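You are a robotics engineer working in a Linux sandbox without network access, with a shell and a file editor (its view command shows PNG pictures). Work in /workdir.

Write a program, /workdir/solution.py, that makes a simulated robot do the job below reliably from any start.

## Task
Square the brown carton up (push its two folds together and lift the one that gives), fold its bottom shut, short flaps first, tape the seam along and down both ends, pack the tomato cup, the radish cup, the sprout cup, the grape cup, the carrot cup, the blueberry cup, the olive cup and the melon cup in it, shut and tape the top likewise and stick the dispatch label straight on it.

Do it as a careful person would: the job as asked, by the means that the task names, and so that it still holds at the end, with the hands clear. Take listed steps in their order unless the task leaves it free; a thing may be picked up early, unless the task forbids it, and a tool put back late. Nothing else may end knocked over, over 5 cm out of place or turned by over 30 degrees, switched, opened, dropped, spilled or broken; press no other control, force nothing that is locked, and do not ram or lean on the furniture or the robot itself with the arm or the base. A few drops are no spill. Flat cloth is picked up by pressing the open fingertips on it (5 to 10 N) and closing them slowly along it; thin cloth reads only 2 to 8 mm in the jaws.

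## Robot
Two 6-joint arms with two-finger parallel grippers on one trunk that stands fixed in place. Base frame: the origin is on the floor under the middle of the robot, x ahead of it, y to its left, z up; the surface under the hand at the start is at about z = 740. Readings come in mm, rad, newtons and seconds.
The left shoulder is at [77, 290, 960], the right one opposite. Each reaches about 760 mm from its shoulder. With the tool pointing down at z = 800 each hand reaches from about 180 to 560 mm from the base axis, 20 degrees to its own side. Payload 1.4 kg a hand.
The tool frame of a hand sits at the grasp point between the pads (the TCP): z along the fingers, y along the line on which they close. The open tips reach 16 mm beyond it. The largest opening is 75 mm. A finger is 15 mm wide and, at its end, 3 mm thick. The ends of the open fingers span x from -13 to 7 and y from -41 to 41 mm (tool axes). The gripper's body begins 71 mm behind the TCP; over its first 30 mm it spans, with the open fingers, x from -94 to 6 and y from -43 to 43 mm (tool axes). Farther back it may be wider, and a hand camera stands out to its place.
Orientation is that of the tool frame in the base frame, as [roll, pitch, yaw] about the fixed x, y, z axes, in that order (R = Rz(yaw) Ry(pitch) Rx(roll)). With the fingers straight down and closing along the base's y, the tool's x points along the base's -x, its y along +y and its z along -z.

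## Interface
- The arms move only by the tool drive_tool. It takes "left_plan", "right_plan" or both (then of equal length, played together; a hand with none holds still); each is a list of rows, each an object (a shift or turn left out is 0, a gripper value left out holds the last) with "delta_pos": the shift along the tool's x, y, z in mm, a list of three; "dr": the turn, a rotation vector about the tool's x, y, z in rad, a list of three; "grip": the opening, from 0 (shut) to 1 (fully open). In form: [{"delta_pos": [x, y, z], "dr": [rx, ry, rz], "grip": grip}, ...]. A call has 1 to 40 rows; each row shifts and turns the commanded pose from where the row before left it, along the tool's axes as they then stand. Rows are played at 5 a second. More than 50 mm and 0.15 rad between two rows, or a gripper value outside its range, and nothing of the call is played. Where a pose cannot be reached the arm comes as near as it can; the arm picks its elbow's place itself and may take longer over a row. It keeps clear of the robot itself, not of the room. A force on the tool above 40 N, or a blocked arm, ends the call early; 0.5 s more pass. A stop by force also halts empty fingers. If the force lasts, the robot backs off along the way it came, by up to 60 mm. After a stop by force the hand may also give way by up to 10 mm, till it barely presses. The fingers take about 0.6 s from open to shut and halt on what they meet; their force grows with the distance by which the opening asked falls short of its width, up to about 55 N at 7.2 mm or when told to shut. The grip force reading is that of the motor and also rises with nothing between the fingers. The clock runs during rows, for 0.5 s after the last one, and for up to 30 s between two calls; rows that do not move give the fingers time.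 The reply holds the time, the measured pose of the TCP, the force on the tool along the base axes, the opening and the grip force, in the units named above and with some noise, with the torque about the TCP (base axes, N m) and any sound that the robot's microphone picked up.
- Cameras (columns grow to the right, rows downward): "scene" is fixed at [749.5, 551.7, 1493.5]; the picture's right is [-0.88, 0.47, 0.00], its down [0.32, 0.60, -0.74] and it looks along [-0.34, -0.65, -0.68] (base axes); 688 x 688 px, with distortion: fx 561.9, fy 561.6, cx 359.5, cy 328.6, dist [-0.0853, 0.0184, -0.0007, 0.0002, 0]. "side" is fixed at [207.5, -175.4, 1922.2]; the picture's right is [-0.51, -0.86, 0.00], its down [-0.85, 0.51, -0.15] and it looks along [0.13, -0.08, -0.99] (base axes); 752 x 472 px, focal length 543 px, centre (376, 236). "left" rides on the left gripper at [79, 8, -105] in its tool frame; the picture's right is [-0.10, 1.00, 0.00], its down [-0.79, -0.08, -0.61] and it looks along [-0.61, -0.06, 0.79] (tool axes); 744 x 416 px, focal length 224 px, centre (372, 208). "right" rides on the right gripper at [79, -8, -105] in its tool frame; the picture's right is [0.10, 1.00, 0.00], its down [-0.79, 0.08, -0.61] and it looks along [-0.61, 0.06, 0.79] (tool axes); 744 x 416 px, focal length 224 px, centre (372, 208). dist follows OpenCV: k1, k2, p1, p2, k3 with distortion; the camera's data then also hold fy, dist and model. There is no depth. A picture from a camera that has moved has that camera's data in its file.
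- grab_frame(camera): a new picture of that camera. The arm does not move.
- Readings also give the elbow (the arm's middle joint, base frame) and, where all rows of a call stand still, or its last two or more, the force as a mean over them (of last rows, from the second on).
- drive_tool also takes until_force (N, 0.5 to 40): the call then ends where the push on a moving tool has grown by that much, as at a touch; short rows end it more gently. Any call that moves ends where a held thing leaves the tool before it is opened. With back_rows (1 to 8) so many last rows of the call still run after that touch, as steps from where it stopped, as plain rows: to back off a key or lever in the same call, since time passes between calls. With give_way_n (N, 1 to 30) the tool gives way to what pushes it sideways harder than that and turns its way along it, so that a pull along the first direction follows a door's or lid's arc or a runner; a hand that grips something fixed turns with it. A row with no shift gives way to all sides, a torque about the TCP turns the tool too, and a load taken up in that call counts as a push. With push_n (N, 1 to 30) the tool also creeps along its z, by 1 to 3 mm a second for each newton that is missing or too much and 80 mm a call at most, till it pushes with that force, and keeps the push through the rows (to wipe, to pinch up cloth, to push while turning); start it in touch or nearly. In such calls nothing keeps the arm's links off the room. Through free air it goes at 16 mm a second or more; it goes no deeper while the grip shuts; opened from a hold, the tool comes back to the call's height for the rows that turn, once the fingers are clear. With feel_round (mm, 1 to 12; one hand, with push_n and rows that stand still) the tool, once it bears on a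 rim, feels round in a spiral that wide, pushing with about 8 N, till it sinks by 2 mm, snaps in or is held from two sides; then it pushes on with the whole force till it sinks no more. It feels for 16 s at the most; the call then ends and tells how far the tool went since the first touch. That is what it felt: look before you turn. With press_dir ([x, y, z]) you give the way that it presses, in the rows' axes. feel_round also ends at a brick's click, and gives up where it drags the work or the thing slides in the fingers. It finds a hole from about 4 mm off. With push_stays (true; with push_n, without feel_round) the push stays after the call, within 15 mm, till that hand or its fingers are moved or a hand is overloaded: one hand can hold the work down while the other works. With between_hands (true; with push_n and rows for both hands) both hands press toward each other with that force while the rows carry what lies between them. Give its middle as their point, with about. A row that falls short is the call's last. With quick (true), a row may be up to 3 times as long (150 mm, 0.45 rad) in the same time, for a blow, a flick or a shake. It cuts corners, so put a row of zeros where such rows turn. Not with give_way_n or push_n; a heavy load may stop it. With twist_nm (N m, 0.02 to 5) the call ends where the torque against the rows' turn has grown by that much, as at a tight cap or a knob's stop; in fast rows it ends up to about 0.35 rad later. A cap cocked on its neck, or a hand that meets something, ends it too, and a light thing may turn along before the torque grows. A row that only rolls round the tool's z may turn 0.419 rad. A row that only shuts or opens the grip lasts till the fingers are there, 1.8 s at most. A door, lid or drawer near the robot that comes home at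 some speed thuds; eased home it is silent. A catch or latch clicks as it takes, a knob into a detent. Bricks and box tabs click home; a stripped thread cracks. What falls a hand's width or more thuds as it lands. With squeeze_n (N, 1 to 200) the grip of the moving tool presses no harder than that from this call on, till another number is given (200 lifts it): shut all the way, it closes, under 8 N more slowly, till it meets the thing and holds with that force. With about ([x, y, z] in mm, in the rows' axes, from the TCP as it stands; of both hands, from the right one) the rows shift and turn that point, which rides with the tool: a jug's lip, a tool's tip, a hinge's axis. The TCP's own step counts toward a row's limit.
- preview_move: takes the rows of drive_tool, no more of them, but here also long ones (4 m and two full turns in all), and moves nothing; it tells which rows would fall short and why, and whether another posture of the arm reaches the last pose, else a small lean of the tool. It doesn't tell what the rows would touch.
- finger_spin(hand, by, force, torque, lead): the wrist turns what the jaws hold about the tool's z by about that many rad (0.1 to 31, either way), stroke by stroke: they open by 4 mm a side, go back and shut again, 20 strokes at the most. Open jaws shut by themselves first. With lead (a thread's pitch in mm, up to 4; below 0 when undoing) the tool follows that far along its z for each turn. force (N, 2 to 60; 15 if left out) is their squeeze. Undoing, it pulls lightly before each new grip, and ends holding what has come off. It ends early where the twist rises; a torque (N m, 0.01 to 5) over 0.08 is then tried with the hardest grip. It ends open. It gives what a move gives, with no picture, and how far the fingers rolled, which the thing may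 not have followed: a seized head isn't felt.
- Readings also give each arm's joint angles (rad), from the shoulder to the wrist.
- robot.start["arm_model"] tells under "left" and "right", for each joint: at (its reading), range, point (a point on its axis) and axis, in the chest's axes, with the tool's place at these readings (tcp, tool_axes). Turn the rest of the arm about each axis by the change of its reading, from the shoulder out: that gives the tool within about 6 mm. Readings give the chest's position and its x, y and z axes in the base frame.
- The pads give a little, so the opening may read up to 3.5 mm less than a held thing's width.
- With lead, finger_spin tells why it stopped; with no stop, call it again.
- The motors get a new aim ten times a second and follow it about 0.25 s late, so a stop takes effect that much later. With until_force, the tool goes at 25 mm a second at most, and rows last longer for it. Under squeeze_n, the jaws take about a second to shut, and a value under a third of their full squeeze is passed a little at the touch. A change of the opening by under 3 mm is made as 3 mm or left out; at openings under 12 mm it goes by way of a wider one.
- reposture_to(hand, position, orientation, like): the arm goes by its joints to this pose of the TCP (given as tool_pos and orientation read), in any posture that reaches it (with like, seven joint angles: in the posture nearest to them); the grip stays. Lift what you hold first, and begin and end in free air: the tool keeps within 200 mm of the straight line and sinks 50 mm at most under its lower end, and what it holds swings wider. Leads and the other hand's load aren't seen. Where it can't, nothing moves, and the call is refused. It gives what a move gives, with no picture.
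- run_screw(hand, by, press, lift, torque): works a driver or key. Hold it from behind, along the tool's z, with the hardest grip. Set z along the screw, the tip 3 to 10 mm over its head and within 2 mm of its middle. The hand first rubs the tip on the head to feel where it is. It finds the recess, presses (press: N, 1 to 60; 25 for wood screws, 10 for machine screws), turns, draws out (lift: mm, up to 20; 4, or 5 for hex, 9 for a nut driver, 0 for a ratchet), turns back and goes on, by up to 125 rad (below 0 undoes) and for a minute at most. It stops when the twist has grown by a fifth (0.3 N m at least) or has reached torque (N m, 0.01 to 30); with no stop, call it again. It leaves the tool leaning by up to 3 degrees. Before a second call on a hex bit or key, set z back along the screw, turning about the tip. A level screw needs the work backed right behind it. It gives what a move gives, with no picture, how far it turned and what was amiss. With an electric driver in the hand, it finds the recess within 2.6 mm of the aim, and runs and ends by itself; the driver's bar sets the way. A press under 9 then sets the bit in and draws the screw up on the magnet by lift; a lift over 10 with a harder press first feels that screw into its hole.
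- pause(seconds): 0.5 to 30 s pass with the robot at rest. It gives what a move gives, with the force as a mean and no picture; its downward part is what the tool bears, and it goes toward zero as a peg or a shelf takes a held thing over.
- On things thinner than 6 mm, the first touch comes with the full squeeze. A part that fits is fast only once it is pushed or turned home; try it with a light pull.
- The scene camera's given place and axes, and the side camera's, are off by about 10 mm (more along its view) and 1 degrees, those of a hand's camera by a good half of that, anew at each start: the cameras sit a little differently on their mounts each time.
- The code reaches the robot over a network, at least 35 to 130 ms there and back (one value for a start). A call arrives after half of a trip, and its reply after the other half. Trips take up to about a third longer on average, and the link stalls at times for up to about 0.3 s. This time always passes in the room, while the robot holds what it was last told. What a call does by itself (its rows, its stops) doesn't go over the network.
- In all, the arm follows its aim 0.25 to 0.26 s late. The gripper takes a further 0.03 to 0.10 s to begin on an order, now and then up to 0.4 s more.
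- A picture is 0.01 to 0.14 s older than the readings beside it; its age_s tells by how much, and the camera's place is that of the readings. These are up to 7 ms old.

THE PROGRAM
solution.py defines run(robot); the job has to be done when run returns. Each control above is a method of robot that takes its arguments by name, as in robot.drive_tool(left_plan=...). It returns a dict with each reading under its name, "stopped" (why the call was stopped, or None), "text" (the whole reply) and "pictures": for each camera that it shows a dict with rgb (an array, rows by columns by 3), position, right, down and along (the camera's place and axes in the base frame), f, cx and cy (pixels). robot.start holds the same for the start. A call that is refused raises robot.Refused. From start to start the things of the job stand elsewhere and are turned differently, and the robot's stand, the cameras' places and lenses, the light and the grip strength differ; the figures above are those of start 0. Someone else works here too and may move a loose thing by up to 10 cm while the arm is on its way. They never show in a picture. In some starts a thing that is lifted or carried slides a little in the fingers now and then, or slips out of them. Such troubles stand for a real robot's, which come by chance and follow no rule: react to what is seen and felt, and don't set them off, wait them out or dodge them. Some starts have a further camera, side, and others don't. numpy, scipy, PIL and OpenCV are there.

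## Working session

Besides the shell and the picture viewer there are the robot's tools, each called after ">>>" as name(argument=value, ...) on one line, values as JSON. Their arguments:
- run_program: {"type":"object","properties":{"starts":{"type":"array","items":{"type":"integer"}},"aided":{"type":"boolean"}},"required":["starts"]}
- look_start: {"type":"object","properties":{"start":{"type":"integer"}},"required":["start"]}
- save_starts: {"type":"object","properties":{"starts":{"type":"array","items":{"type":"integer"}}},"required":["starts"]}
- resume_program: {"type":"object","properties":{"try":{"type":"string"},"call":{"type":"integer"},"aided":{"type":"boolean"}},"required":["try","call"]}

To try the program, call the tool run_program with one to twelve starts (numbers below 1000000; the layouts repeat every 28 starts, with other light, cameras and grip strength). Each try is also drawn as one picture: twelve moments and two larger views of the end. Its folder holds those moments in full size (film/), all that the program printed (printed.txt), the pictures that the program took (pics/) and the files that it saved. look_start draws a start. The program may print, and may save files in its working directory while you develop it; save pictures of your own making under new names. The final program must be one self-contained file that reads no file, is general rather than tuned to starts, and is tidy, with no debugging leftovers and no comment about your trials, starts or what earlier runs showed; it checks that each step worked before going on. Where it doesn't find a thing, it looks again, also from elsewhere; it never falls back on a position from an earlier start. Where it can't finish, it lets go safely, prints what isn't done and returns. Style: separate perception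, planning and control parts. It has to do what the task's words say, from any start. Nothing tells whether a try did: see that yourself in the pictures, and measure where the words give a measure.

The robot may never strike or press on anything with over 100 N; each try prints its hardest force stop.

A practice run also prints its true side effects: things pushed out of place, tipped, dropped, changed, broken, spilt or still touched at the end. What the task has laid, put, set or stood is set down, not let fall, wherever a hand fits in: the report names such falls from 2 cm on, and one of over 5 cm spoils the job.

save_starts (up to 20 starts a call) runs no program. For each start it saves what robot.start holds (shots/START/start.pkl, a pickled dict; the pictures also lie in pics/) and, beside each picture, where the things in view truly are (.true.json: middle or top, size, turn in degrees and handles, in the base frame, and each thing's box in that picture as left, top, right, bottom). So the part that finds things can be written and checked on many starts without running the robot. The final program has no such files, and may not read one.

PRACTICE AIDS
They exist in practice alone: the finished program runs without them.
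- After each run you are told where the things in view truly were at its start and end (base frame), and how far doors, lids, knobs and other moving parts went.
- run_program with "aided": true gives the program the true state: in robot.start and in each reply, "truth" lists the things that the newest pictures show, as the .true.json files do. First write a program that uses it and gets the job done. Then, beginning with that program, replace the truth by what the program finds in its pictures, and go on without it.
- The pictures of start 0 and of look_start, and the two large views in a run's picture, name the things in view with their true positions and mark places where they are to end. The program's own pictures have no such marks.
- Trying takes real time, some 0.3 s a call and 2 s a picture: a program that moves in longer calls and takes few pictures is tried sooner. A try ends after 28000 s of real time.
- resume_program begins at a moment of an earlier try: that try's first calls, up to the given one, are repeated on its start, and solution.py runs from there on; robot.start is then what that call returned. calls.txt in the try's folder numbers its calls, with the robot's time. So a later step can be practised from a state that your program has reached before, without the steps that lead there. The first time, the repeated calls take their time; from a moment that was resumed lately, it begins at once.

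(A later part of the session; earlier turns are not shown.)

>>> run_program(starts=[342,343,344,345,346,347,348,349,350,351,352,353], aided=false)

```text
start 342: the program ran to its end; ended at 2016 s after 996 calls; force stops 0; side effects: none; picture: runs/136_start342/film.png
truly, at the start (base frame, mm): brown carton middle [361.0, -87.0, 742.0], turned -87.0 degrees; tomato cup middle [366.0, 153.0, 770.0], turned 28.0 degrees; brown carton inside top [319.0, -89.0, 828.0], turned -87.0 degrees; radish cup middle [345.0, -699.0, 770.0], turned -45.0 degrees; sprout cup middle [366.0, 324.0, 770.0], turned 116.0 degrees; grape cup middle [507.0, 254.0, 770.0], turned -99.0 degrees; carrot cup middle [658.0, 9.0, 770.0], turned 137.0 degrees; blueberry cup middle [714.0, 200.0, 770.0], turned 132.0 degrees; olive cup middle [701.0, 111.0, 770.0], turned 71.0 degrees; melon cup middle [567.0, 117.0, 770.0], turned -6.0 degrees; dispatch label middle [519.0, -643.0, 815.0], turned -85.0 degrees; brown carton front bottom flap middle [270.0, -92.0, 742.0], turned to 0.0 degrees (shut 90.0, open 0.0); brown carton left bottom flap middle [271.0, -52.0, 749.0], turned to 0.0 degrees (shut 90.0, open 0.0); brown carton left wall middle [359.0, -47.0, 749.0], turned to 2.0 degrees (shut 90.0, open 0.0); brown carton back bottom flap middle [279.0, -262.0, 752.0], turned to 0.0 degrees (shut 90.0, open 0.0); brown carton back wall middle [370.0, -257.0, 752.0], turned to 178.0 degrees (shut 90.0, open 0.0)
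truly, at the end (base frame, mm): brown carton middle [524.0, -79.0, 790.0], turned -87.0 degrees; dispatch label middle [481.0, -77.0, 840.0], turned 3.0 degrees; red tape gun middle [450.0, -493.0, 769.0], turned 10.0 degrees
truly, parts that move: brown carton front bottom flap turns from 90 (shut) to 0 (open) degrees: 0 at the start, -2.1 to 90.6 on the way, 90 at the end; brown carton left bottom flap turns from 90 (shut) to 0 (open) degrees: 0 at the start, 0 to 155.3 on the way, 89.7 at the end; brown carton left wall turns from 90 (shut) to 0 (open) degrees: 2 at the start, 2 to 122.1 on the way, 90.6 at the end; brown carton back bottom flap turns from 90 (shut) to 0 (open) degrees: 0 at the start, -10.8 to 90.4 on the way, 90 at the end; brown carton back wall turns from 90 (shut) to 0 (open) degrees: 178 at the start, 45 to 178 on the way, 89.4 at the end; brown carton right bottom flap turns from 90 (shut) to 0 (open) degrees: -0 at the start, -0 to 154.5 on the way, 89.7 at the end; brown carton right wall turns from 90 (shut) to 0 (open) degrees: 2 at the start, 2 to 135 on the way, 90.6 at the end; brown carton left top flap turns from 90 (shut) to 0 (open) degrees: 0 at the start, -0.8 to 107.3 on the way, 89.8 at the end

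start 343: the program ran to its end; ended at 1948 s after 962 calls; force stops 0; side effects: none; picture: runs/136_start343/film.png
truly, at the start (base frame, mm): brown carton middle [433.0, 85.0, 742.0], turned -88.0 degrees; tomato cup middle [454.0, 291.0, 770.0], turned -24.0 degrees; brown carton inside top [391.0, 84.0, 828.0], turned -88.0 degrees; radish cup middle [301.0, -511.0, 770.0], turned 147.0 degrees; sprout cup middle [309.0, 308.0, 770.0], turned 41.0 degrees; grape cup middle [739.0, 357.0, 770.0], turned -164.0 degrees; carrot cup middle [420.0, 378.0, 770.0], turned 70.0 degrees; blueberry cup middle [635.0, 218.0, 770.0], turned -166.0 degrees; olive cup middle [609.0, 304.0, 770.0], turned 56.0 degrees; melon cup middle [724.0, 228.0, 770.0], turned -132.0 degrees; dispatch label middle [490.0, -489.0, 815.0], turned -86.0 degrees; brown carton back bottom flap middle [348.0, -88.0, 752.0], turned to 0.0 degrees (shut 90.0, open 0.0); brown carton right bottom flap middle [354.0, -128.0, 745.0], turned to -0.0 degrees (shut 90.0, open 0.0); brown carton back wall middle [440.0, -85.0, 752.0], turned to 178.0 degrees (shut 90.0, open 0.0); brown carton front bottom flap middle [342.0, 82.0, 742.0], turned to 0.0 degrees (shut 90.0, open 0.0); brown carton right wall middle [441.0, -125.0, 745.0], turned to 2.0 degrees (shut 90.0, open 0.0)
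truly, at the end (base frame, mm): brown carton middle [514.0, -78.0, 790.0], turned -83.0 degrees; dispatch label middle [473.0, -85.0, 840.0], turned 7.0 degrees; label feeder middle [516.0, -487.0, 777.0], turned -86.0 degrees; key fob middle [305.0, -895.0, 748.0], turned -78.0 degrees
truly, parts that move: brown carton back bottom flap turns from 90 (shut) to 0 (open) degrees: 0 at the start, -8.1 to 90.4 on the way, 90 at the end; brown carton right bottom flap turns from 90 (shut) to 0 (open) degrees: -0 at the start, -0 to 153.8 on the way, 89.7 at the end; brown carton back wall turns from 90 (shut) to 0 (open) degrees: 178 at the start, 45 to 178 on the way, 89.7 at the end; brown carton front bottom flap turns from 90 (shut) to 0 (open) degrees: 0 at the start, -4.7 to 90.6 on the way, 90 at the end; brown carton right wall turns from 90 (shut) to 0 (open) degrees: 2 at the start, 2 to 135 on the way, 90.3 at the end; brown carton left bottom flap turns from 90 (shut) to 0 (open) degrees: 0 at the start, 0 to 155.8 on the way, 89.7 at the end; brown carton left wall turns from 90 (shut) to 0 (open) degrees: 2 at the start, 2 to 118.6 on the way, 90.3 at the end; brown carton left top flap turns from 90 (shut) to 0 (open) degrees: 0 at the start, -1.1 to 107.3 on the way, 89.8 at the end

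start 344: the program ran to its end; ended at 2080 s after 978 calls; force stops 0; side effects: none; picture: runs/136_start344/film.png
truly, at the start (base frame, mm): brown carton middle [409.0, 49.0, 742.0], turned -76.0 degrees; tomato cup middle [371.0, 306.0, 770.0], turned -105.0 degrees; brown carton inside top [368.0, 39.0, 828.0], turned -76.0 degrees; radish cup middle [346.0, -505.0, 770.0], turned 162.0 degrees; sprout cup middle [265.0, 454.0, 770.0], turned 172.0 degrees; grape cup middle [276.0, 249.0, 770.0], turned 7.0 degrees; carrot cup middle [493.0, 305.0, 770.0], turned 127.0 degrees; blueberry cup middle [439.0, 463.0, 770.0], turned 61.0 degrees; olive cup middle [611.0, -8.0, 770.0], turned -152.0 degrees; melon cup middle [704.0, 359.0, 770.0], turned -4.0 degrees; dispatch label middle [513.0, -480.0, 815.0], turned -88.0 degrees; red tape gun middle [404.0, -341.0, 769.0], turned 10.0 degrees; label feeder middle [539.0, -479.0, 777.0], turned -88.0 degrees; brown carton right bottom flap middle [376.0, -176.0, 745.0], turned to -0.0 degrees (shut 90.0, open 0.0); brown carton back bottom flap middle [362.0, -138.0, 752.0], turned to 0.0 degrees (shut 90.0, open 0.0); brown carton back wall middle [451.0, -115.0, 752.0], turned to 178.0 degrees (shut 90.0, open 0.0)
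truly, at the end (base frame, mm): brown carton middle [528.0, -96.0, 790.0], turned -86.0 degrees; dispatch label middle [488.0, -91.0, 840.0], turned 4.0 degrees; red tape gun middle [403.0, -341.0, 769.0], turned 10.0 degrees; key fob middle [255.0, -895.0, 748.0], turned -78.0 degrees
truly, parts that move: brown carton right bottom flap turns from 90 (shut) to 0 (open) degrees: -0 at the start, -0 to 157.4 on the way, 89.7 at the end; brown carton back bottom flap turns from 90 (shut) to 0 (open) degrees: 0 at the start, -9.2 to 90.4 on the way, 90 at the end; brown carton back wall turns from 90 (shut) to 0 (open) degrees: 178 at the start, 45 to 178 on the way, 89.8 at the end; brown carton left wall turns from 90 (shut) to 0 (open) degrees: 2 at the start, 2 to 119.7 on the way, 90.2 at the end; brown carton left bottom flap turns from 90 (shut) to 0 (open) degrees: 0 at the start, 0 to 152.7 on the way, 89.7 at the end; brown carton left top flap turns from 90 (shut) to 0 (open) degrees: 0 at the start, -0.5 to 107.3 on the way, 89.8 at the end; brown carton front bottom flap turns from 90 (shut) to 0 (open) degrees: 0 at the start, -5.5 to 90.6 on the way, 90 at the end; brown carton front top flap turns from 90 (shut) to 0 (open) degrees: 0 at the start, 0 to 90.3 on the way, 90 at the end

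start 345: the program ran to its end; ended at 1947 s after 949 calls; force stops 0; side effects: none; picture: runs/136_start345/film.png
truly, at the start (base frame, mm): tomato cup middle [483.0, 370.0, 770.0], turned 51.0 degrees; brown carton inside top [419.0, 79.0, 828.0], turned -113.0 degrees; radish cup middle [331.0, -514.0, 770.0], turned -168.0 degrees; sprout cup middle [376.0, 298.0, 770.0], turned -93.0 degrees; grape cup middle [384.0, 392.0, 770.0], turned 114.0 degrees; carrot cup middle [576.0, 261.0, 770.0], turned 0.0 degrees; blueberry cup middle [666.0, 237.0, 770.0], turned -51.0 degrees; olive cup middle [629.0, 66.0, 770.0], turned -99.0 degrees; melon cup middle [755.0, 394.0, 770.0], turned -133.0 degrees; dispatch label middle [603.0, -493.0, 815.0], turned -119.0 degrees; brown carton back bottom flap middle [308.0, -58.0, 752.0], turned to 0.0 degrees (shut 90.0, open 0.0); brown carton right bottom flap middle [296.0, -97.0, 745.0], turned to -0.0 degrees (shut 90.0, open 0.0); brown carton back wall middle [392.0, -94.0, 752.0], turned to 178.0 degrees (shut 90.0, open 0.0); brown carton front bottom flap middle [374.0, 98.0, 742.0], turned to 0.0 degrees (shut 90.0, open 0.0); brown carton back top flap middle [476.0, -129.0, 752.0], turned to 0.0 degrees (shut 90.0, open 0.0); brown carton left bottom flap middle [393.0, 134.0, 749.0], turned to 0.0 degrees (shut 90.0, open 0.0)
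truly, at the end (base frame, mm): brown carton middle [520.0, -79.0, 790.0], turned -83.0 degrees; dispatch label middle [481.0, -81.0, 840.0], turned 6.0 degrees; key fob middle [305.0, -895.0, 748.0], turned -78.0 degrees
truly, parts that move: brown carton back bottom flap turns from 90 (shut) to 0 (open) degrees: 0 at the start, -9.3 to 90.5 on the way, 90 at the end; brown carton right bottom flap turns from 90 (shut) to 0 (open) degrees: -0 at the start, -0 to 153.3 on the way, 89.7 at the end; brown carton back wall turns from 90 (shut) to 0 (open) degrees: 178 at the start, 45 to 178 on the way, 89.3 at the end; brown carton front bottom flap turns from 90 (shut) to 0 (open) degrees: 0 at the start, -2.5 to 90.5 on the way, 90 at the end; brown carton back top flap turns from 90 (shut) to 0 (open) degrees: 0 at the start, -3.4 to 90.3 on the way, 89.9 at the end; brown carton left bottom flap turns from 90 (shut) to 0 (open) degrees: 0 at the start, 0 to 156.7 on the way, 89.7 at the end; brown carton left wall turns from 90 (shut) to 0 (open) degrees: 2 at the start, 2 to 118.6 on the way, 90.7 at the end; brown carton left top flap turns from 90 (shut) to 0 (open) degrees: 0 at the start, -1 to 107.3 on the way, 89.7 at the end
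Trouble: the tape gun has slipped out of the right hand

start 346: the program ran to its end; ended at 1910 s after 932 calls; force stops 0; side effects: none; picture: runs/136_start346/film.png
truly, at the start (base frame, mm): brown carton middle [485.0, 65.0, 742.0], turned -90.0 degrees; tomato cup middle [374.0, 297.0, 770.0], turned 28.0 degrees; brown carton inside top [443.0, 65.0, 828.0], turned -90.0 degrees; radish cup middle [534.0, -580.0, 770.0], turned 1.0 degrees; sprout cup middle [373.0, 399.0, 770.0], turned 3.0 degrees; grape cup middle [672.0, 159.0, 770.0], turned 95.0 degrees; carrot cup middle [452.0, 387.0, 770.0], turned 155.0 degrees; blueberry cup middle [649.0, 358.0, 770.0], turned -7.0 degrees; olive cup middle [700.0, 28.0, 770.0], turned -163.0 degrees; melon cup middle [806.0, 327.0, 770.0], turned -148.0 degrees; dispatch label middle [560.0, -475.0, 815.0], turned -90.0 degrees; brown carton back bottom flap middle [394.0, -105.0, 752.0], turned to 0.0 degrees (shut 90.0, open 0.0); brown carton back wall middle [485.0, -105.0, 752.0], turned to 178.0 degrees (shut 90.0, open 0.0); brown carton front bottom flap middle [394.0, 65.0, 742.0], turned to 0.0 degrees (shut 90.0, open 0.0); brown carton left bottom flap middle [398.0, 105.0, 749.0], turned to 0.0 degrees (shut 90.0, open 0.0); brown carton back top flap middle [576.0, -105.0, 752.0], turned to 0.0 degrees (shut 90.0, open 0.0)
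truly, at the end (base frame, mm): brown carton middle [517.0, -82.0, 790.0], turned -83.0 degrees; dispatch label middle [476.0, -82.0, 840.0], turned 7.0 degrees
truly, parts that move: brown carton back bottom flap turns from 90 (shut) to 0 (open) degrees: 0 at the start, -8.1 to 90.4 on the way, 90 at the end; brown carton back wall turns from 90 (shut) to 0 (open) degrees: 178 at the start, 45 to 178 on the way, 89.3 at the end; brown carton front bottom flap turns from 90 (shut) to 0 (open) degrees: 0 at the start, -3 to 90.6 on the way, 90 at the end; brown carton left bottom flap turns from 90 (shut) to 0 (open) degrees: 0 at the start, 0 to 156.3 on the way, 89.7 at the end; brown carton back top flap turns from 90 (shut) to 0 (open) degrees: 0 at the start, -5.6 to 90.3 on the way, 89.9 at the end; brown carton left wall turns from 90 (shut) to 0 (open) degrees: 2 at the start, 2 to 119.1 on the way, 90.7 at the end; brown carton left top flap turns from 90 (shut) to 0 (open) degrees: 0 at the start, -1.3 to 107.3 on the way, 89.7 at the end; brown carton front top flap turns from 90 (shut) to 0 (open) degrees: 0 at the start, 0 to 90.3 on the way, 90 at the end

start 347: the program ran to its end; ended at 2183 s after 1105 calls; force stops 0; side effects: none; picture: runs/136_start347/film.png
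truly, at the start (base frame, mm): brown carton middle [435.0, 65.0, 742.0], turned -90.0 degrees; tomato cup middle [408.0, 251.0, 770.0], turned 72.0 degrees; brown carton inside top [393.0, 65.0, 828.0], turned -90.0 degrees; radish cup middle [323.0, -532.0, 770.0], turned 174.0 degrees; sprout cup middle [404.0, 373.0, 770.0], turned 97.0 degrees; grape cup middle [504.0, 273.0, 770.0], turned 157.0 degrees; carrot cup middle [660.0, 352.0, 770.0], turned 110.0 degrees; blueberry cup middle [569.0, 384.0, 770.0], turned 164.0 degrees; olive cup middle [620.0, 210.0, 770.0], turned -94.0 degrees; melon cup middle [778.0, 278.0, 770.0], turned -146.0 degrees; dispatch label middle [510.0, -475.0, 815.0], turned -90.0 degrees; brown carton back bottom flap middle [344.0, -105.0, 752.0], turned to 0.0 degrees (shut 90.0, open 0.0); brown carton right bottom flap middle [348.0, -145.0, 745.0], turned to -0.0 degrees (shut 90.0, open 0.0); brown carton front bottom flap middle [344.0, 65.0, 742.0], turned to 0.0 degrees (shut 90.0, open 0.0); brown carton back wall middle [435.0, -105.0, 752.0], turned to 178.0 degrees (shut 90.0, open 0.0); brown carton left bottom flap middle [348.0, 105.0, 749.0], turned to 0.0 degrees (shut 90.0, open 0.0)
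truly, at the end (base frame, mm): brown carton middle [525.0, -76.0, 790.0], turned -86.0 degrees; dispatch label middle [484.0, -78.0, 840.0], turned 4.0 degrees; key fob middle [305.0, -895.0, 748.0], turned -78.0 degrees
truly, parts that move: brown carton back bottom flap turns from 90 (shut) to 0 (open) degrees: 0 at the start, -10.3 to 90.6 on the way, 90 at the end; brown carton right bottom flap turns from 90 (shut) to 0 (open) degrees: -0 at the start, -0 to 152.6 on the way, 89.7 at the end; brown carton front bottom flap turns from 90 (shut) to 0 (open) degrees: 0 at the start, -5.4 to 90.6 on the way, 90 at the end; brown carton back wall turns from 90 (shut) to 0 (open) degrees: 178 at the start, 45 to 178 on the way, 90.1 at the end; brown carton left bottom flap turns from 90 (shut) to 0 (open) degrees: 0 at the start, 0 to 157.5 on the way, 89.7 at the end; brown carton left wall turns from 90 (shut) to 0 (open) degrees: 2 at the start, 2 to 117.2 on the way, 89.9 at the end; brown carton left top flap turns from 90 (shut) to 0 (open) degrees: 0 at the start, -1.2 to 107.1 on the way, 89.7 at the end; brown carton front top flap turns from 90 (shut) to 0 (open) degrees: 0 at the start, 0 to 90.3 on the way, 90 at the end
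Trouble: the tomato has slipped out of the left hand

start 348: the program ran to its end; ended at 2024 s after 988 calls; force stops 0; side effects: none; picture: runs/136_start348/film.png
truly, at the start (base frame, mm): brown carton middle [380.0, -8.0, 742.0], turned -83.0 degrees; tomato cup middle [366.0, 196.0, 770.0], turned 55.0 degrees; brown carton inside top [339.0, -13.0, 828.0], turned -83.0 degrees; radish cup middle [343.0, -566.0, 770.0], turned -57.0 degrees; sprout cup middle [381.0, 369.0, 770.0], turned -176.0 degrees; grape cup middle [516.0, 225.0, 770.0], turned 151.0 degrees; carrot cup middle [597.0, 56.0, 770.0], turned -44.0 degrees; blueberry cup middle [586.0, 311.0, 770.0], turned 161.0 degrees; olive cup middle [476.0, 363.0, 770.0], turned -5.0 degrees; melon cup middle [676.0, 225.0, 770.0], turned 137.0 degrees; dispatch label middle [551.0, -537.0, 815.0], turned -84.0 degrees; brown carton front bottom flap middle [290.0, -19.0, 742.0], turned to 0.0 degrees (shut 90.0, open 0.0); brown carton left bottom flap middle [289.0, 21.0, 749.0], turned to 0.0 degrees (shut 90.0, open 0.0); brown carton back bottom flap middle [312.0, -188.0, 752.0], turned to 0.0 degrees (shut 90.0, open 0.0); brown carton left wall middle [375.0, 32.0, 749.0], turned to 2.0 degrees (shut 90.0, open 0.0); brown carton back wall middle [402.0, -176.0, 752.0], turned to 178.0 degrees (shut 90.0, open 0.0)
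truly, at the end (base frame, mm): brown carton middle [521.0, -83.0, 790.0], turned -83.0 degrees; dispatch label middle [481.0, -86.0, 840.0], turned 9.0 degrees; red tape gun middle [453.0, -393.0, 769.0], turned 10.0 degrees
truly, parts that move: brown carton front bottom flap turns from 90 (shut) to 0 (open) degrees: 0 at the start, -2.3 to 90.5 on the way, 90.2 at the end; brown carton left bottom flap turns from 90 (shut) to 0 (open) degrees: 0 at the start, 0 to 157.4 on the way, 89.7 at the end; brown carton back bottom flap turns from 90 (shut) to 0 (open) degrees: 0 at the start, -7.2 to 90.4 on the way, 90 at the end; brown carton left wall turns from 90 (shut) to 0 (open) degrees: 2 at the start, 2 to 117.4 on the way, 90.8 at the end; brown carton back wall turns from 90 (shut) to 0 (open) degrees: 178 at the start, 45 to 178 on the way, 89.2 at the end; brown carton left top flap turns from 90 (shut) to 0 (open) degrees: 0 at the start, -1.5 to 107.3 on the way, 89.7 at the end; brown carton front top flap turns from 90 (shut) to 0 (open) degrees: 0 at the start, 0 to 90.3 on the way, 90 at the end; brown carton right bottom flap turns from 90 (shut) to 0 (open) degrees: -0 at the start, -0 to 154.3 on the way, 89.7 at the end
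Trouble: the tape gun has slid in the fingers

start 349: the program ran to its end; ended at 2045 s after 1014 calls; force stops 0; side effects: none; picture: runs/136_start349/film.png
truly, at the start (base frame, mm): brown carton middle [335.0, 65.0, 742.0], turned -90.0 degrees; tomato cup middle [226.0, 351.0, 770.0], turned -24.0 degrees; brown carton inside top [293.0, 65.0, 828.0], turned -90.0 degrees; radish cup middle [275.0, -515.0, 770.0], turned 91.0 degrees; sprout cup middle [516.0, 184.0, 770.0], turned -35.0 degrees; grape cup middle [370.0, 261.0, 770.0], turned -164.0 degrees; carrot cup middle [389.0, 447.0, 770.0], turned -98.0 degrees; blueberry cup middle [536.0, 405.0, 770.0], turned -47.0 degrees; olive cup middle [553.0, 101.0, 770.0], turned 94.0 degrees; melon cup middle [624.0, 394.0, 770.0], turned -179.0 degrees; dispatch label middle [410.0, -475.0, 815.0], turned -90.0 degrees; red tape gun middle [354.0, -341.0, 769.0], turned 10.0 degrees; label feeder middle [436.0, -475.0, 777.0], turned -90.0 degrees; brown carton left wall middle [335.0, 105.0, 749.0], turned to 2.0 degrees (shut 90.0, open 0.0); brown carton left bottom flap middle [248.0, 105.0, 749.0], turned to 0.0 degrees (shut 90.0, open 0.0); brown carton left top flap middle [422.0, 105.0, 749.0], turned to 0.0 degrees (shut 90.0, open 0.0)
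truly, at the end (base frame, mm): brown carton middle [511.0, -82.0, 790.0], turned -84.0 degrees; dispatch label middle [473.0, -82.0, 841.0], turned 7.0 degrees; label feeder middle [437.0, -475.0, 777.0], turned -90.0 degrees; red tape gun middle [352.0, -342.0, 769.0], turned 10.0 degrees; key fob middle [205.0, -895.0, 748.0], turned -78.0 degrees
truly, parts that move: brown carton left wall turns from 90 (shut) to 0 (open) degrees: 2 at the start, 2 to 119.1 on the way, 90.4 at the end; brown carton left bottom flap turns from 90 (shut) to 0 (open) degrees: 0 at the start, 0 to 158.5 on the way, 89.7 at the end; brown carton left top flap turns from 90 (shut) to 0 (open) degrees: 0 at the start, -1 to 107.3 on the way, 89.7 at the end; brown carton right wall turns from 90 (shut) to 0 (open) degrees: 2 at the start, 2 to 135 on the way, 90.4 at the end; brown carton right bottom flap turns from 90 (shut) to 0 (open) degrees: -0 at the start, -0 to 147.8 on the way, 89.7 at the end; brown carton right top flap turns from 90 (shut) to 0 (open) degrees: -0 at the start, -0 to 107.3 on the way, 89.6 at the end; brown carton front top flap turns from 90 (shut) to 0 (open) degrees: 0 at the start, 0 to 90.3 on the way, 88.3 at the end; brown carton front bottom flap turns from 90 (shut) to 0 (open) degrees: 0 at the start, -6.6 to 90.4 on the way, 90 at the end
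Trouble: the olive has slipped out of the left hand
Trouble: the tape gun has slipped out of the right hand
Trouble: the tape gun has slipped out of the right hand

start 350: the program ran to its end; ended at 2016 s after 957 calls; force stops 0; side effects: none; picture: runs/136_start350/film.png
truly, at the start (base frame, mm): brown carton middle [422.0, -26.0, 742.0], turned -87.0 degrees; tomato cup middle [322.0, 164.0, 770.0], turned -125.0 degrees; brown carton inside top [380.0, -28.0, 828.0], turned -87.0 degrees; radish cup middle [345.0, -678.0, 770.0], turned 64.0 degrees; sprout cup middle [429.0, 283.0, 770.0], turned -127.0 degrees; grape cup middle [609.0, 172.0, 770.0], turned 0.0 degrees; carrot cup middle [658.0, 94.0, 770.0], turned 22.0 degrees; blueberry cup middle [474.0, 153.0, 770.0], turned -14.0 degrees; olive cup middle [524.0, 340.0, 770.0], turned -138.0 degrees; melon cup middle [634.0, -96.0, 770.0], turned 47.0 degrees; dispatch label middle [493.0, -660.0, 815.0], turned -93.0 degrees; brown carton back bottom flap middle [339.0, -200.0, 752.0], turned to 0.0 degrees (shut 90.0, open 0.0); brown carton back wall middle [430.0, -196.0, 752.0], turned to 178.0 degrees (shut 90.0, open 0.0); brown carton front bottom flap middle [331.0, -30.0, 742.0], turned to 0.0 degrees (shut 90.0, open 0.0); brown carton left bottom flap middle [333.0, 10.0, 749.0], turned to 0.0 degrees (shut 90.0, open 0.0); brown carton left wall middle [421.0, 14.0, 749.0], turned to 2.0 degrees (shut 90.0, open 0.0)
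truly, at the end (base frame, mm): brown carton middle [516.0, -79.0, 790.0], turned -83.0 degrees; dispatch label middle [477.0, -82.0, 840.0], turned 8.0 degrees; red tape gun middle [453.0, -491.0, 769.0], turned 9.0 degrees
truly, parts that move: brown carton back bottom flap turns from 90 (shut) to 0 (open) degrees: 0 at the start, -9.6 to 90.4 on the way, 90 at the end; brown carton back wall turns from 90 (shut) to 0 (open) degrees: 178 at the start, 45 to 178 on the way, 89.1 at the end; brown carton front bottom flap turns from 90 (shut) to 0 (open) degrees: 0 at the start, -5.8 to 90.3 on the way, 90 at the end; brown carton left bottom flap turns from 90 (shut) to 0 (open) degrees: 0 at the start, 0 to 159 on the way, 89.7 at the end; brown carton left wall turns from 90 (shut) to 0 (open) degrees: 2 at the start, 2 to 117.1 on the way, 90.9 at the end; brown carton left top flap turns from 90 (shut) to 0 (open) degrees: 0 at the start, -0.1 to 107.3 on the way, 89.8 at the end; brown carton front top flap turns from 90 (shut) to 0 (open) degrees: 0 at the start, 0 to 90.3 on the way, 90 at the end; brown carton back top flap turns from 90 (shut) to 0 (open) degrees: 0 at the start, -5.5 to 90.3 on the way, 90 at the end
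Trouble: the tape gun has slipped out of the right hand

start 351: the program ran to its end; ended at 1910 s after 908 calls; force stops 1, the hardest at 42 N; side effects: none; picture: runs/136_start351/film.png
truly, at the start (base frame, mm): brown carton middle [335.0, 65.0, 742.0], turned -90.0 degrees; tomato cup middle [210.0, 257.0, 770.0], turned -166.0 degrees; brown carton inside top [293.0, 65.0, 828.0], turned -90.0 degrees; radish cup middle [232.0, -537.0, 770.0], turned 105.0 degrees; sprout cup middle [507.0, 318.0, 770.0], turned 67.0 degrees; grape cup middle [289.0, 430.0, 770.0], turned -174.0 degrees; carrot cup middle [409.0, 332.0, 770.0], turned -100.0 degrees; blueberry cup middle [403.0, 414.0, 770.0], turned -122.0 degrees; olive cup middle [525.0, 83.0, 770.0], turned -17.0 degrees; melon cup middle [622.0, 256.0, 770.0], turned 123.0 degrees; dispatch label middle [410.0, -475.0, 815.0], turned -90.0 degrees; brown carton back bottom flap middle [244.0, -105.0, 752.0], turned to 0.0 degrees (shut 90.0, open 0.0); brown carton back wall middle [335.0, -105.0, 752.0], turned to 178.0 degrees (shut 90.0, open 0.0); brown carton right bottom flap middle [248.0, -145.0, 745.0], turned to -0.0 degrees (shut 90.0, open 0.0); brown carton front bottom flap middle [244.0, 65.0, 742.0], turned to 0.0 degrees (shut 90.0, open 0.0); brown carton right wall middle [335.0, -145.0, 745.0], turned to 2.0 degrees (shut 90.0, open 0.0)
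truly, at the end (base frame, mm): brown carton middle [522.0, -80.0, 790.0], turned -85.0 degrees; dispatch label middle [485.0, -83.0, 840.0], turned 3.0 degrees; label feeder middle [437.0, -475.0, 777.0], turned -90.0 degrees; red tape gun middle [358.0, -343.0, 769.0], turned 9.0 degrees; key fob middle [205.0, -895.0, 748.0], turned -78.0 degrees
truly, parts that move: brown carton back bottom flap turns from 90 (shut) to 0 (open) degrees: 0 at the start, -9.9 to 90.4 on the way, 90 at the end; brown carton back wall turns from 90 (shut) to 0 (open) degrees: 178 at the start, 45 to 178 on the way, 90.3 at the end; brown carton right bottom flap turns from 90 (shut) to 0 (open) degrees: -0 at the start, -0 to 155.9 on the way, 89.7 at the end; brown carton front bottom flap turns from 90 (shut) to 0 (open) degrees: 0 at the start, -0.4 to 90.5 on the way, 90 at the end; brown carton right wall turns from 90 (shut) to 0 (open) degrees: 2 at the start, 2 to 135 on the way, 89.7 at the end; brown carton left wall turns from 90 (shut) to 0 (open) degrees: 2 at the start, 2 to 120.2 on the way, 89.7 at the end; brown carton left top flap turns from 90 (shut) to 0 (open) degrees: 0 at the start, -0.5 to 107.3 on the way, 89.9 at the end; brown carton left bottom flap turns from 90 (shut) to 0 (open) degrees: 0 at the start, 0 to 154.2 on the way, 89.7 at the end

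start 352: the program ran to its end; ended at 2067 s after 1047 calls; force stops 0; side effects: none; picture: runs/136_start352/film.png
truly, at the start (base frame, mm): brown carton middle [335.0, -35.0, 742.0], turned -90.0 degrees; tomato cup middle [234.0, 191.0, 770.0], turned -75.0 degrees; brown carton inside top [293.0, -35.0, 828.0], turned -90.0 degrees; radish cup middle [234.0, -674.0, 770.0], turned -62.0 degrees; sprout cup middle [435.0, 326.0, 770.0], turned 154.0 degrees; grape cup middle [421.0, 229.0, 770.0], turned -76.0 degrees; carrot cup middle [538.0, 279.0, 770.0], turned 117.0 degrees; blueberry cup middle [226.0, 279.0, 770.0], turned -151.0 degrees; olive cup middle [408.0, 150.0, 770.0], turned -178.0 degrees; melon cup middle [510.0, 84.0, 770.0], turned 76.0 degrees; dispatch label middle [410.0, -575.0, 815.0], turned -90.0 degrees; brown carton back wall middle [335.0, -205.0, 752.0], turned to 178.0 degrees (shut 90.0, open 0.0); brown carton back bottom flap middle [244.0, -205.0, 752.0], turned to 0.0 degrees (shut 90.0, open 0.0); brown carton front bottom flap middle [244.0, -35.0, 742.0], turned to 0.0 degrees (shut 90.0, open 0.0); brown carton right wall middle [335.0, -245.0, 745.0], turned to 2.0 degrees (shut 90.0, open 0.0); brown carton left wall middle [335.0, 5.0, 749.0], turned to 2.0 degrees (shut 90.0, open 0.0)
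truly, at the end (base frame, mm): brown carton middle [513.0, -75.0, 790.0], turned -84.0 degrees; dispatch label middle [473.0, -77.0, 840.0], turned 6.0 degrees; red tape gun middle [364.0, -442.0, 769.0], turned 10.0 degrees; label feeder middle [436.0, -575.0, 777.0], turned -90.0 degrees
truly, parts that move: brown carton back wall turns from 90 (shut) to 0 (open) degrees: 178 at the start, 45 to 178 on the way, 89.2 at the end; brown carton back bottom flap turns from 90 (shut) to 0 (open) degrees: 0 at the start, -10.5 to 90.4 on the way, 90 at the end; brown carton front bottom flap turns from 90 (shut) to 0 (open) degrees: 0 at the start, -5.7 to 90.5 on the way, 90 at the end; brown carton right wall turns from 90 (shut) to 0 (open) degrees: 2 at the start, 2 to 135 on the way, 90.8 at the end; brown carton left wall turns from 90 (shut) to 0 (open) degrees: 2 at the start, 2 to 120 on the way, 90.8 at the end; brown carton right bottom flap turns from 90 (shut) to 0 (open) degrees: -0 at the start, -0 to 154.1 on the way, 89.7 at the end; brown carton left bottom flap turns from 90 (shut) to 0 (open) degrees: 0 at the start, 0 to 153.1 on the way, 89.7 at the end; brown carton left top flap turns from 90 (shut) to 0 (open) degrees: 0 at the start, -0.5 to 107.3 on the way, 89.7 at the end
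Trouble: the tape gun has slid in the fingers

start 353: the program ran to its end; ended at 987 s after 469 calls; force stops 0; side effects: tomato cup on the floor; tomato cup was dropped, not set down; picture: runs/136_start353/film.png
truly, at the start (base frame, mm): brown carton middle [370.0, -5.0, 742.0], turned -84.0 degrees; tomato cup middle [308.0, 455.0, 770.0], turned 44.0 degrees; brown carton inside top [329.0, -9.0, 828.0], turned -84.0 degrees; radish cup middle [304.0, -566.0, 770.0], turned -124.0 degrees; sprout cup middle [557.0, 353.0, 770.0], turned -6.0 degrees; grape cup middle [248.0, 221.0, 770.0], turned -58.0 degrees; carrot cup middle [409.0, 181.0, 770.0], turned -103.0 degrees; blueberry cup middle [561.0, 117.0, 770.0], turned -153.0 degrees; olive cup middle [477.0, 364.0, 770.0], turned -18.0 degrees; melon cup middle [640.0, 226.0, 770.0], turned -135.0 degrees; dispatch label middle [469.0, -556.0, 815.0], turned -65.0 degrees; red tape gun middle [354.0, -391.0, 769.0], turned 10.0 degrees; brown carton left wall middle [366.0, 35.0, 749.0], turned to 2.0 degrees (shut 90.0, open 0.0); brown carton left bottom flap middle [279.0, 26.0, 749.0], turned to 0.0 degrees (shut 90.0, open 0.0); brown carton right bottom flap middle [307.0, -223.0, 745.0], turned to -0.0 degrees (shut 90.0, open 0.0); label feeder middle [493.0, -545.0, 777.0], turned -65.0 degrees
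truly, at the end (base frame, mm): brown carton middle [310.0, 40.0, 790.0], turned 85.0 degrees; tomato cup middle [586.0, 431.0, 24.0], turned -71.0 degrees; brown carton inside top [396.0, 32.0, 748.0], turned 85.0 degrees; radish cup middle [304.0, -566.0, 770.0], turned -124.0 degrees; sprout cup middle [557.0, 353.0, 770.0], turned -6.0 degrees; grape cup middle [275.0, 299.0, 770.0], turned -21.0 degrees; carrot cup middle [400.0, 274.0, 770.0], turned -89.0 degrees; blueberry cup middle [499.0, 251.0, 770.0], turned -140.0 degrees; olive cup middle [477.0, 364.0, 770.0], turned -18.0 degrees; melon cup middle [640.0, 226.0, 770.0], turned -135.0 degrees; dispatch label middle [469.0, -556.0, 815.0], turned -65.0 degrees; red tape gun middle [297.0, -443.0, 769.0], turned 27.0 degrees; label feeder middle [493.0, -545.0, 777.0], turned -65.0 degrees
truly, parts that move: brown carton left wall turns from 90 (shut) to 0 (open) degrees: 2 at the start, 2 to 120.7 on the way, 92.1 at the end; brown carton left bottom flap turns from 90 (shut) to 0 (open) degrees: 0 at the start, 0 to 156.4 on the way, 91.4 at the end; brown carton right bottom flap turns from 90 (shut) to 0 (open) degrees: -0 at the start, -0 to 152.9 on the way, 90 at the end; brown carton back bottom flap turns from 90 (shut) to 0 (open) degrees: 0 at the start, -9.6 to 90.4 on the way, 90.3 at the end; brown carton back wall turns from 90 (shut) to 0 (open) degrees: 178 at the start, 45 to 178 on the way, 87.9 at the end; brown carton left top flap turns from 90 (shut) to 0 (open) degrees: 0 at the start, 0 to 3.6 on the way, 0.9 at the end; brown carton front bottom flap turns from 90 (shut) to 0 (open) degrees: 0 at the start, -3.5 to 90.6 on the way, 90.2 at the end; brown carton front top flap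 turns from 90 (shut) to 0 (open) degrees: 0 at the start, 0 to 1.3 on the way, 1.2 at the end
Trouble: the tomato has slipped out of the left hand
Trouble: the tomato cup is not to be seen
Trouble: the tomato cup is not to be seen
Trouble: the tomato cup is not to be seen
Stopped: the tomato cup is not packed. Not done: pack the cups, shut and tape its top, put the tape gun back, stick the label on.
```

```bash
cd /workdir; md5sum solution.py; ls runs/136_start353 runs/136_start353/film; ls runs/136_start353/pics | wc -l; ls runs/136_start353/pics | tail -30; tail -40 runs/136_start353/calls.txt | cut -c1-160
```

```text
9968aa6409b49840b56c66411a27e803  solution.py
runs/136_start353:
calls.txt
film
film.png
pics
printed.txt
solution.py

runs/136_start353/film:
00_0s.png
01_45s.png
02_93s.png
03_185s.png
04_258s.png
05_334s.png
06_421s.png
07_573s.png
08_682s.png
09_825s.png
10_895s.png
11_987s.png
268
479_left.json
479_left.png
481_left.json
481_left.png
483_left.json
483_left.png
485_left.json
485_left.png
487_left.json
487_left.png
489_left.json
489_left.png
492_left.json
492_left.png
494_left.json
494_left.png
496_left.json
496_left.png
498_left.json
498_left.png
500_left.json
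500_left.png
502_left.json
502_left.png
504_left.json
504_left.png
506_left.json
506_left.png
508_left.json
508_left.png
430 924.2 s drive_tool
431 925.0 s drive_tool
432 925.8 s drive_tool
433 925.8 s grab_frame
434 927.2 s drive_tool
435 929.5 s drive_tool
436 931.8 s drive_tool
437 933.4 s pause
438 936.1 s drive_tool
439 936.8 s reposture_to
440 936.9 s grab_frame
441 939.9 s drive_tool
442 940.0 s grab_frame
443 941.4 s drive_tool
444 941.4 s grab_frame
445 943.5 s drive_tool
446 943.5 s grab_frame
447 951.6 s drive_tool
448 951.6 s grab_frame
449 955.3 s drive_tool
450 955.4 s grab_frame
451 963.3 s drive_tool
452 963.4 s grab_frame
453 964.8 s drive_tool
454 964.8 s grab_frame
455 966.9 s drive_tool
456 966.9 s grab_frame
457 969.1 s drive_tool
458 969.2 s grab_frame
459 972.7 s drive_tool
460 972.8 s grab_frame
461 975.7 s drive_tool
462 975.8 s grab_frame
463 977.1 s drive_tool
464 977.2 s grab_frame
465 979.1 s drive_tool
466 979.2 s grab_frame
467 981.6 s drive_tool
468 981.6 s grab_frame
469 987.3 s drive_tool
```

View /workdir/runs/136_start353/film.png

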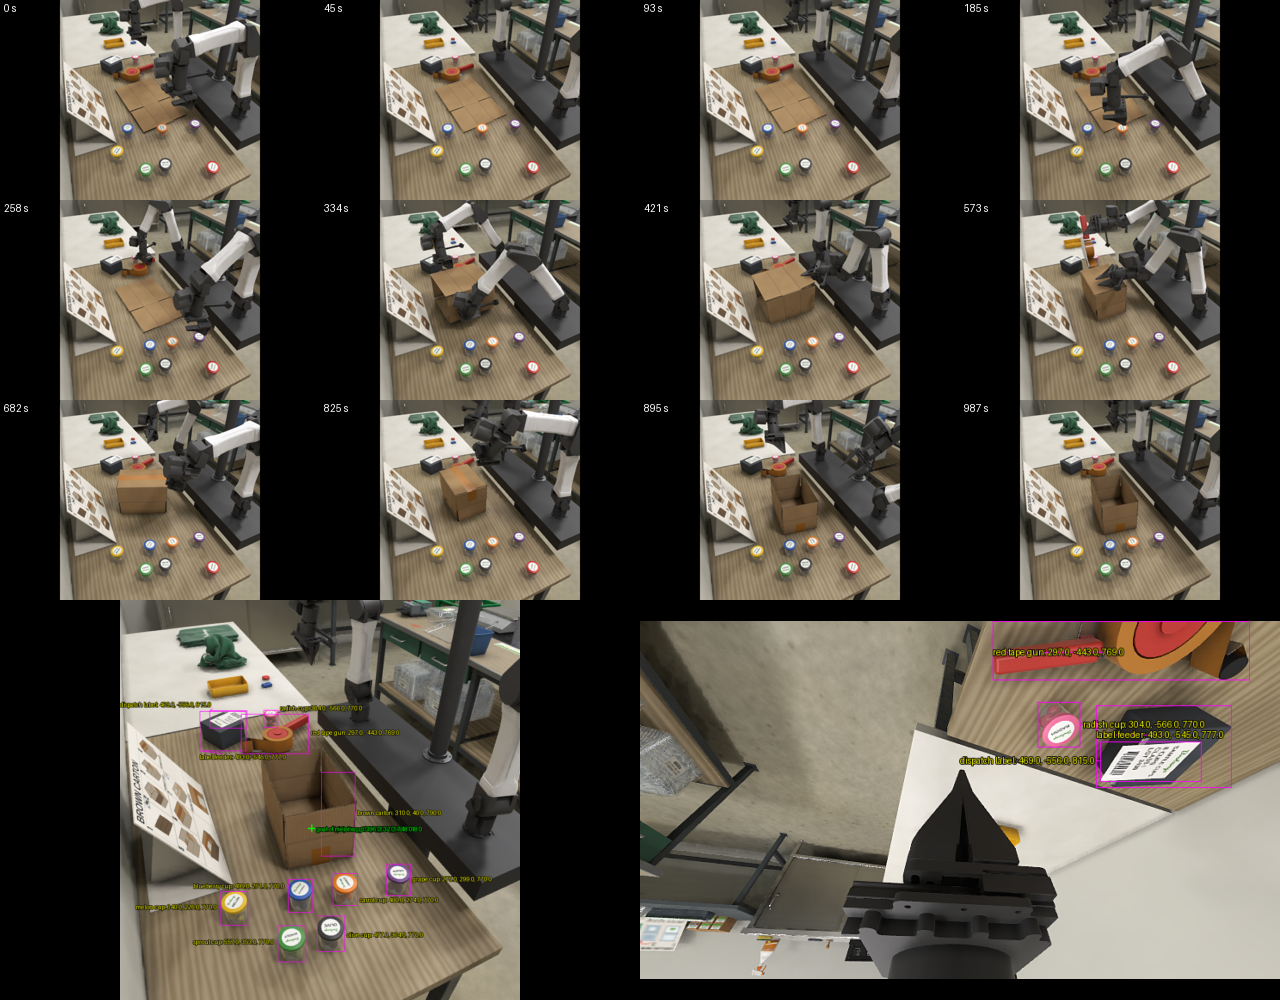

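```bash
cd /workdir; sed -n 415,432p runs/136_start353/calls.txt | tr '\n' ';'; echo; ls runs/136_start353/pics/*.png | tail -26 | xargs -n1 basename | tr '\n' ' '; echo; cat src/72_handling.py | sed -n 1,175p
```

```text
415 891.0 s drive_tool;416 891.1 s grab_frame;417 895.2 s drive_tool;418 895.2 s grab_frame;419 895.3 s grab_frame;420 895.4 s grab_frame;421 904.8 s drive_tool;422 908.7 s drive_tool;423 913.0 s drive_tool;424 913.0 s grab_frame;425 913.1 s grab_frame;426 913.1 s grab_frame;427 916.9 s drive_tool;428 917.0 s grab_frame;429 923.3 s drive_tool;430 924.2 s drive_tool;431 925.0 s drive_tool;432 925.8 s drive_tool;
444_scene.png 445_side.png 455_left.png 457_right.png 458_scene.png 459_side.png 463_left.png 464_scene.png 465_side.png 467_left.png 472_left.png 479_left.png 481_left.png 483_left.png 485_left.png 487_left.png 489_left.png 492_left.png 494_left.png 496_left.png 498_left.png 500_left.png 502_left.png 504_left.png 506_left.png 508_left.png 


# =============================================== control: cups and the tape gun

class Handling:
    """Takes, carries and sets down the cups and the tape gun."""

    def __init__(self, arms, eyes):
        self.arms, self.eyes, self.world = arms, eyes, arms.world
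        self.gun_grip = self.lean = None

    def hand_for(self, name):
        hand = min(HANDS, key=lambda hand: norm(flat(self.world.cups[name] - self.arms.kin[hand].base)) - 70 * SIDE[hand])
        self.arms.park(OTHER[hand])
        return hand

    def find(self, hand, name):
        """Where a cup stands. One that has fallen over is stood up first, if need be after its neighbours have made room."""
        for _ in range(7):
            foot = self.eyes.cup(hand, name)
            if foot is not None:
                return foot
            self.eyes.fallen_cup(hand, name)
            if not any(self.right_cup(hand, cup) if cup in self.world.fallen else self.give_room(cup, name)
                       for cup in [name, *self.eyes.neighbours(hand, name)]):
                break
        raise Trouble("there is no way to stand the %s cup up" % name)

    def give_room(self, name, other):
        """Moves a standing cup away from another. False if it cannot be, or need not."""
        balls = np.append(self.world.cups[other] + Z * 30, 110)[None]
        return name in cups_among(self.world, balls) and self.shift_cup(name, self.world.cups[name], balls)

    def hover(self, hand, grip):
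        self.arms.travel(hand, over(grip, 70), grip=FULL_OPENING)
        self.arms.move(hand, over(grip, 38))
        self.arms.settle(hand, over(grip, 38))

    def lift_cup(self, hand, name, C, grip, lean):
        """From where the hand hovers. False if the fingers have not met the lid."""
        arms = self.arms
        arms.move(hand, shifted(arms.aim[hand], grip[:3, 3] - over(grip, 38)[:3, 3]), step=15)
        arms.grip(hand, 0, 2, squeeze_n=12)
        if not 44 < arms.opening(hand) < 58:
            arms.grip(hand, FULL_OPENING, 2)
            arms.move(hand, over(grip, 70))
            return False
        self.world.taken(name)
        self.lean, arms.load[hand] = lean, cup_load(name, inv(C) @ grip)
        arms.move(hand, over(grip, 80), step=20)
        return True

    def take_cup(self, hand, name, head, lean):
        """False if the cup is no longer where it was seen, or has not come with the hand."""
        foot = self.world.cups[name]
        grip = cup_grip(foot, head, lean)
        self.hover(hand, grip)
        if not self.eyes.still_there(hand, name):
            self.arms.move(hand, over(grip, 70))
            if self.eyes.cup(hand, name) is None or norm(self.world.cups[name] - foot) > 5:
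                return False
            self.hover(hand, grip)
        return self.lift_cup(hand, name, pose(None, foot), grip, lean)

    def leave_cup(self, hand, name, C, grip):
        arms = self.arms
        arms.travel(hand, over(grip, 80))
        arms.move(hand, over(grip, 15), shifted(grip, -Z), step=15)
        arms.let_go(hand, FULL_OPENING)
        self.world.left(name, C)
        arms.move(hand, over(grip, 70), step=20)

    def stand_cup(self, hand, name, foot, head):
        self.leave_cup(hand, name, pose(None, foot), cup_grip(foot, head, self.lean))

    def right_cup(self, hand, name):
        """Stands a lying cup up or, where the hand cannot do that, lays it so that it can. False if there is no way."""
        kin, room, C = self.arms.kin[hand], self.arms.room(hand).without(name), self.world.fallen[name]
        spots = free_spots(self.world, kin, room, handy_spot(kin), np.zeros((0, 4)))
        righting = best_move(kin, hand, room, righting_grips(kin, hand, room, C), spots)
        value, *plan = righting if righting[0] < 1.1 else plan_lying_move(kin, hand, room, C, spots)
        if value > 1.3:
            return False
        grip = side_grip(C, plan[0])
        self.hover(hand, grip)
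        if self.lift_cup(hand, name, C, grip, plan[0]):
            if righting[0] < 1.1:
                self.stand_cup(hand, name, *plan[2:])
            else:
                self.leave_cup(hand, name, plan[1], side_grip(plan[1], plan[0]))
        return True

    def shift_cup(self, name, near, keep_out):
        """Stands a cup on a free spot of the table, close to `near` and clear of the given balls. False if there is no way."""
        arms, world, hand = self.arms, self.world, self.hand_for(name)
        for _ in range(4):
            foot = self.find(hand, name)
            room = arms.room(hand).without(name)
            value, *plan = plan_cup_move(arms.kin[hand], hand, room, foot,
                                         free_spots(world, arms.kin[hand], room, near, keep_out))
            if value > 1.3:
                break
            lean, head, spot, last = plan
            if self.take_cup(hand, name, head, lean):
                self.stand_cup(hand, name, spot, last)
                return True
        return False

    def reach_into_carton(self, hand, poses, **options):
        """Finds out on the first of the poses how far the hand is off, and makes up for it on the others."""
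        arms = self.arms
        arms.move(hand, poses[0], step=15)
        arms.settle(hand, poses[0], np.zeros(3), within=1.0)
        bias = arms.aim[hand][:3, 3] - poses[0][:3, 3]
        arms.move(hand, *[shifted(T, bias) for T in poses[1:]], **options)

    def leave_in_carton(self, hand, name, spot, way):
        arms, world = self.arms, self.world
        arms.let_go(hand, RELEASE)
        world.cups[name] = flat(apply(way[3], vec(-6, 0, 2))) + on_floor(world.carton, spot) * Z
        arms.move(hand, shifted(arms.aim[hand], Z * 38), step=15)
        arms.move(hand, way[1], step=15, grip=0)

    def lower_into_carton(self, hand, name, slot, way):
        self.arms.travel(hand, way[0])
        self.reach_into_carton(hand, [*way[1:3], shifted(way[3], -Z * 2)], step=10)
        self.world.packed.append(name)
        self.leave_in_carton(hand, name, slot[0], way)
        if len(slot) > 1:
            if nudging_hand(slot[1]) != hand:
                self.arms.move(hand, way[0])
            self.nudge(name, slot[1])

    def reseat(self, name, spot):
        """Lifts a cup that has tilted over the edge of a short flap, and stands it at its spot."""
        arms, world, hand = self.arms, self.world, "left"
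        _, way = plan_packing(arms.kin[hand], hand, arms.room(hand).without(name), world.carton,
                              vec(*spot), packing_lean(hand, spot))
        astray = flat(world.cups[name] - apply(way[3], vec(-6, 0, 2)))
        arms.travel(hand, shifted(way[0], astray), grip=RELEASE + 5)
        self.reach_into_carton(hand, [shifted(T, astray) for T in way[1:]], step=10)
        arms.grip(hand, 0, 2, squeeze_n=12)
        arms.move(hand, *[shifted(arms.aim[hand], Z * up - astray * share)
                          for up, share in ((14, 0), (14, 0.8), (0, 0.8))], step=6)
        self.leave_in_carton(hand, name, spot, way)

    def nudge(self, name, spot):
        """Slides a cup that stands in the carton to a spot by the wall."""
        arms, world, hand = self.arms, self.world, nudging_hand(spot)
        goal = on_floor(world.carton, spot)
        poses = plan_nudge(arms.kin[hand], hand, Room(world.groups()).without(name), world.cups[name], goal)
        if gap(arms.aim[hand], poses[0])[0] > 110:
            arms.park(OTHER[hand])
            arms.travel(hand, shifted(poses[0], Z * 110), grip=0)
        self.reach_into_carton(hand, poses, step=7)
        world.cups[name] = goal
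        arms.move(hand, shifted(arms.aim[hand], Z * 40))

    def pack(self, name, slot):
        """Stands a cup in a slot of the carton, if need be by way of a handier spot on the table."""
        arms, world, relays = self.arms, self.world, 0
        for _ in range(7):
            hand = self.hand_for(name)
            foot = self.find(hand, name)
            kin, room = arms.kin[hand], arms.room(hand).without(name)
            value, lean, head, way = plan_cup_into(kin, hand, room, world.carton, foot, vec(*slot[0]))
            if relays < 2 and grip_options(kin, hand, room, foot, lean)[0] > 0.8:
                if self.shift_cup(name, handy_spot(kin) - X * 40 * relays, np.zeros((0, 4))):
                    relays += 1
                elif not any(self.give_room(cup, name) for cup in self.eyes.neighbours(hand, name)):
                    relays = 2
            elif value < 1.5 and self.take_cup(hand, name, head, lean):
                return self.lower_into_carton(hand, name, slot, way)
        raise Trouble("there is no way to pack the %s cup" % name)
```

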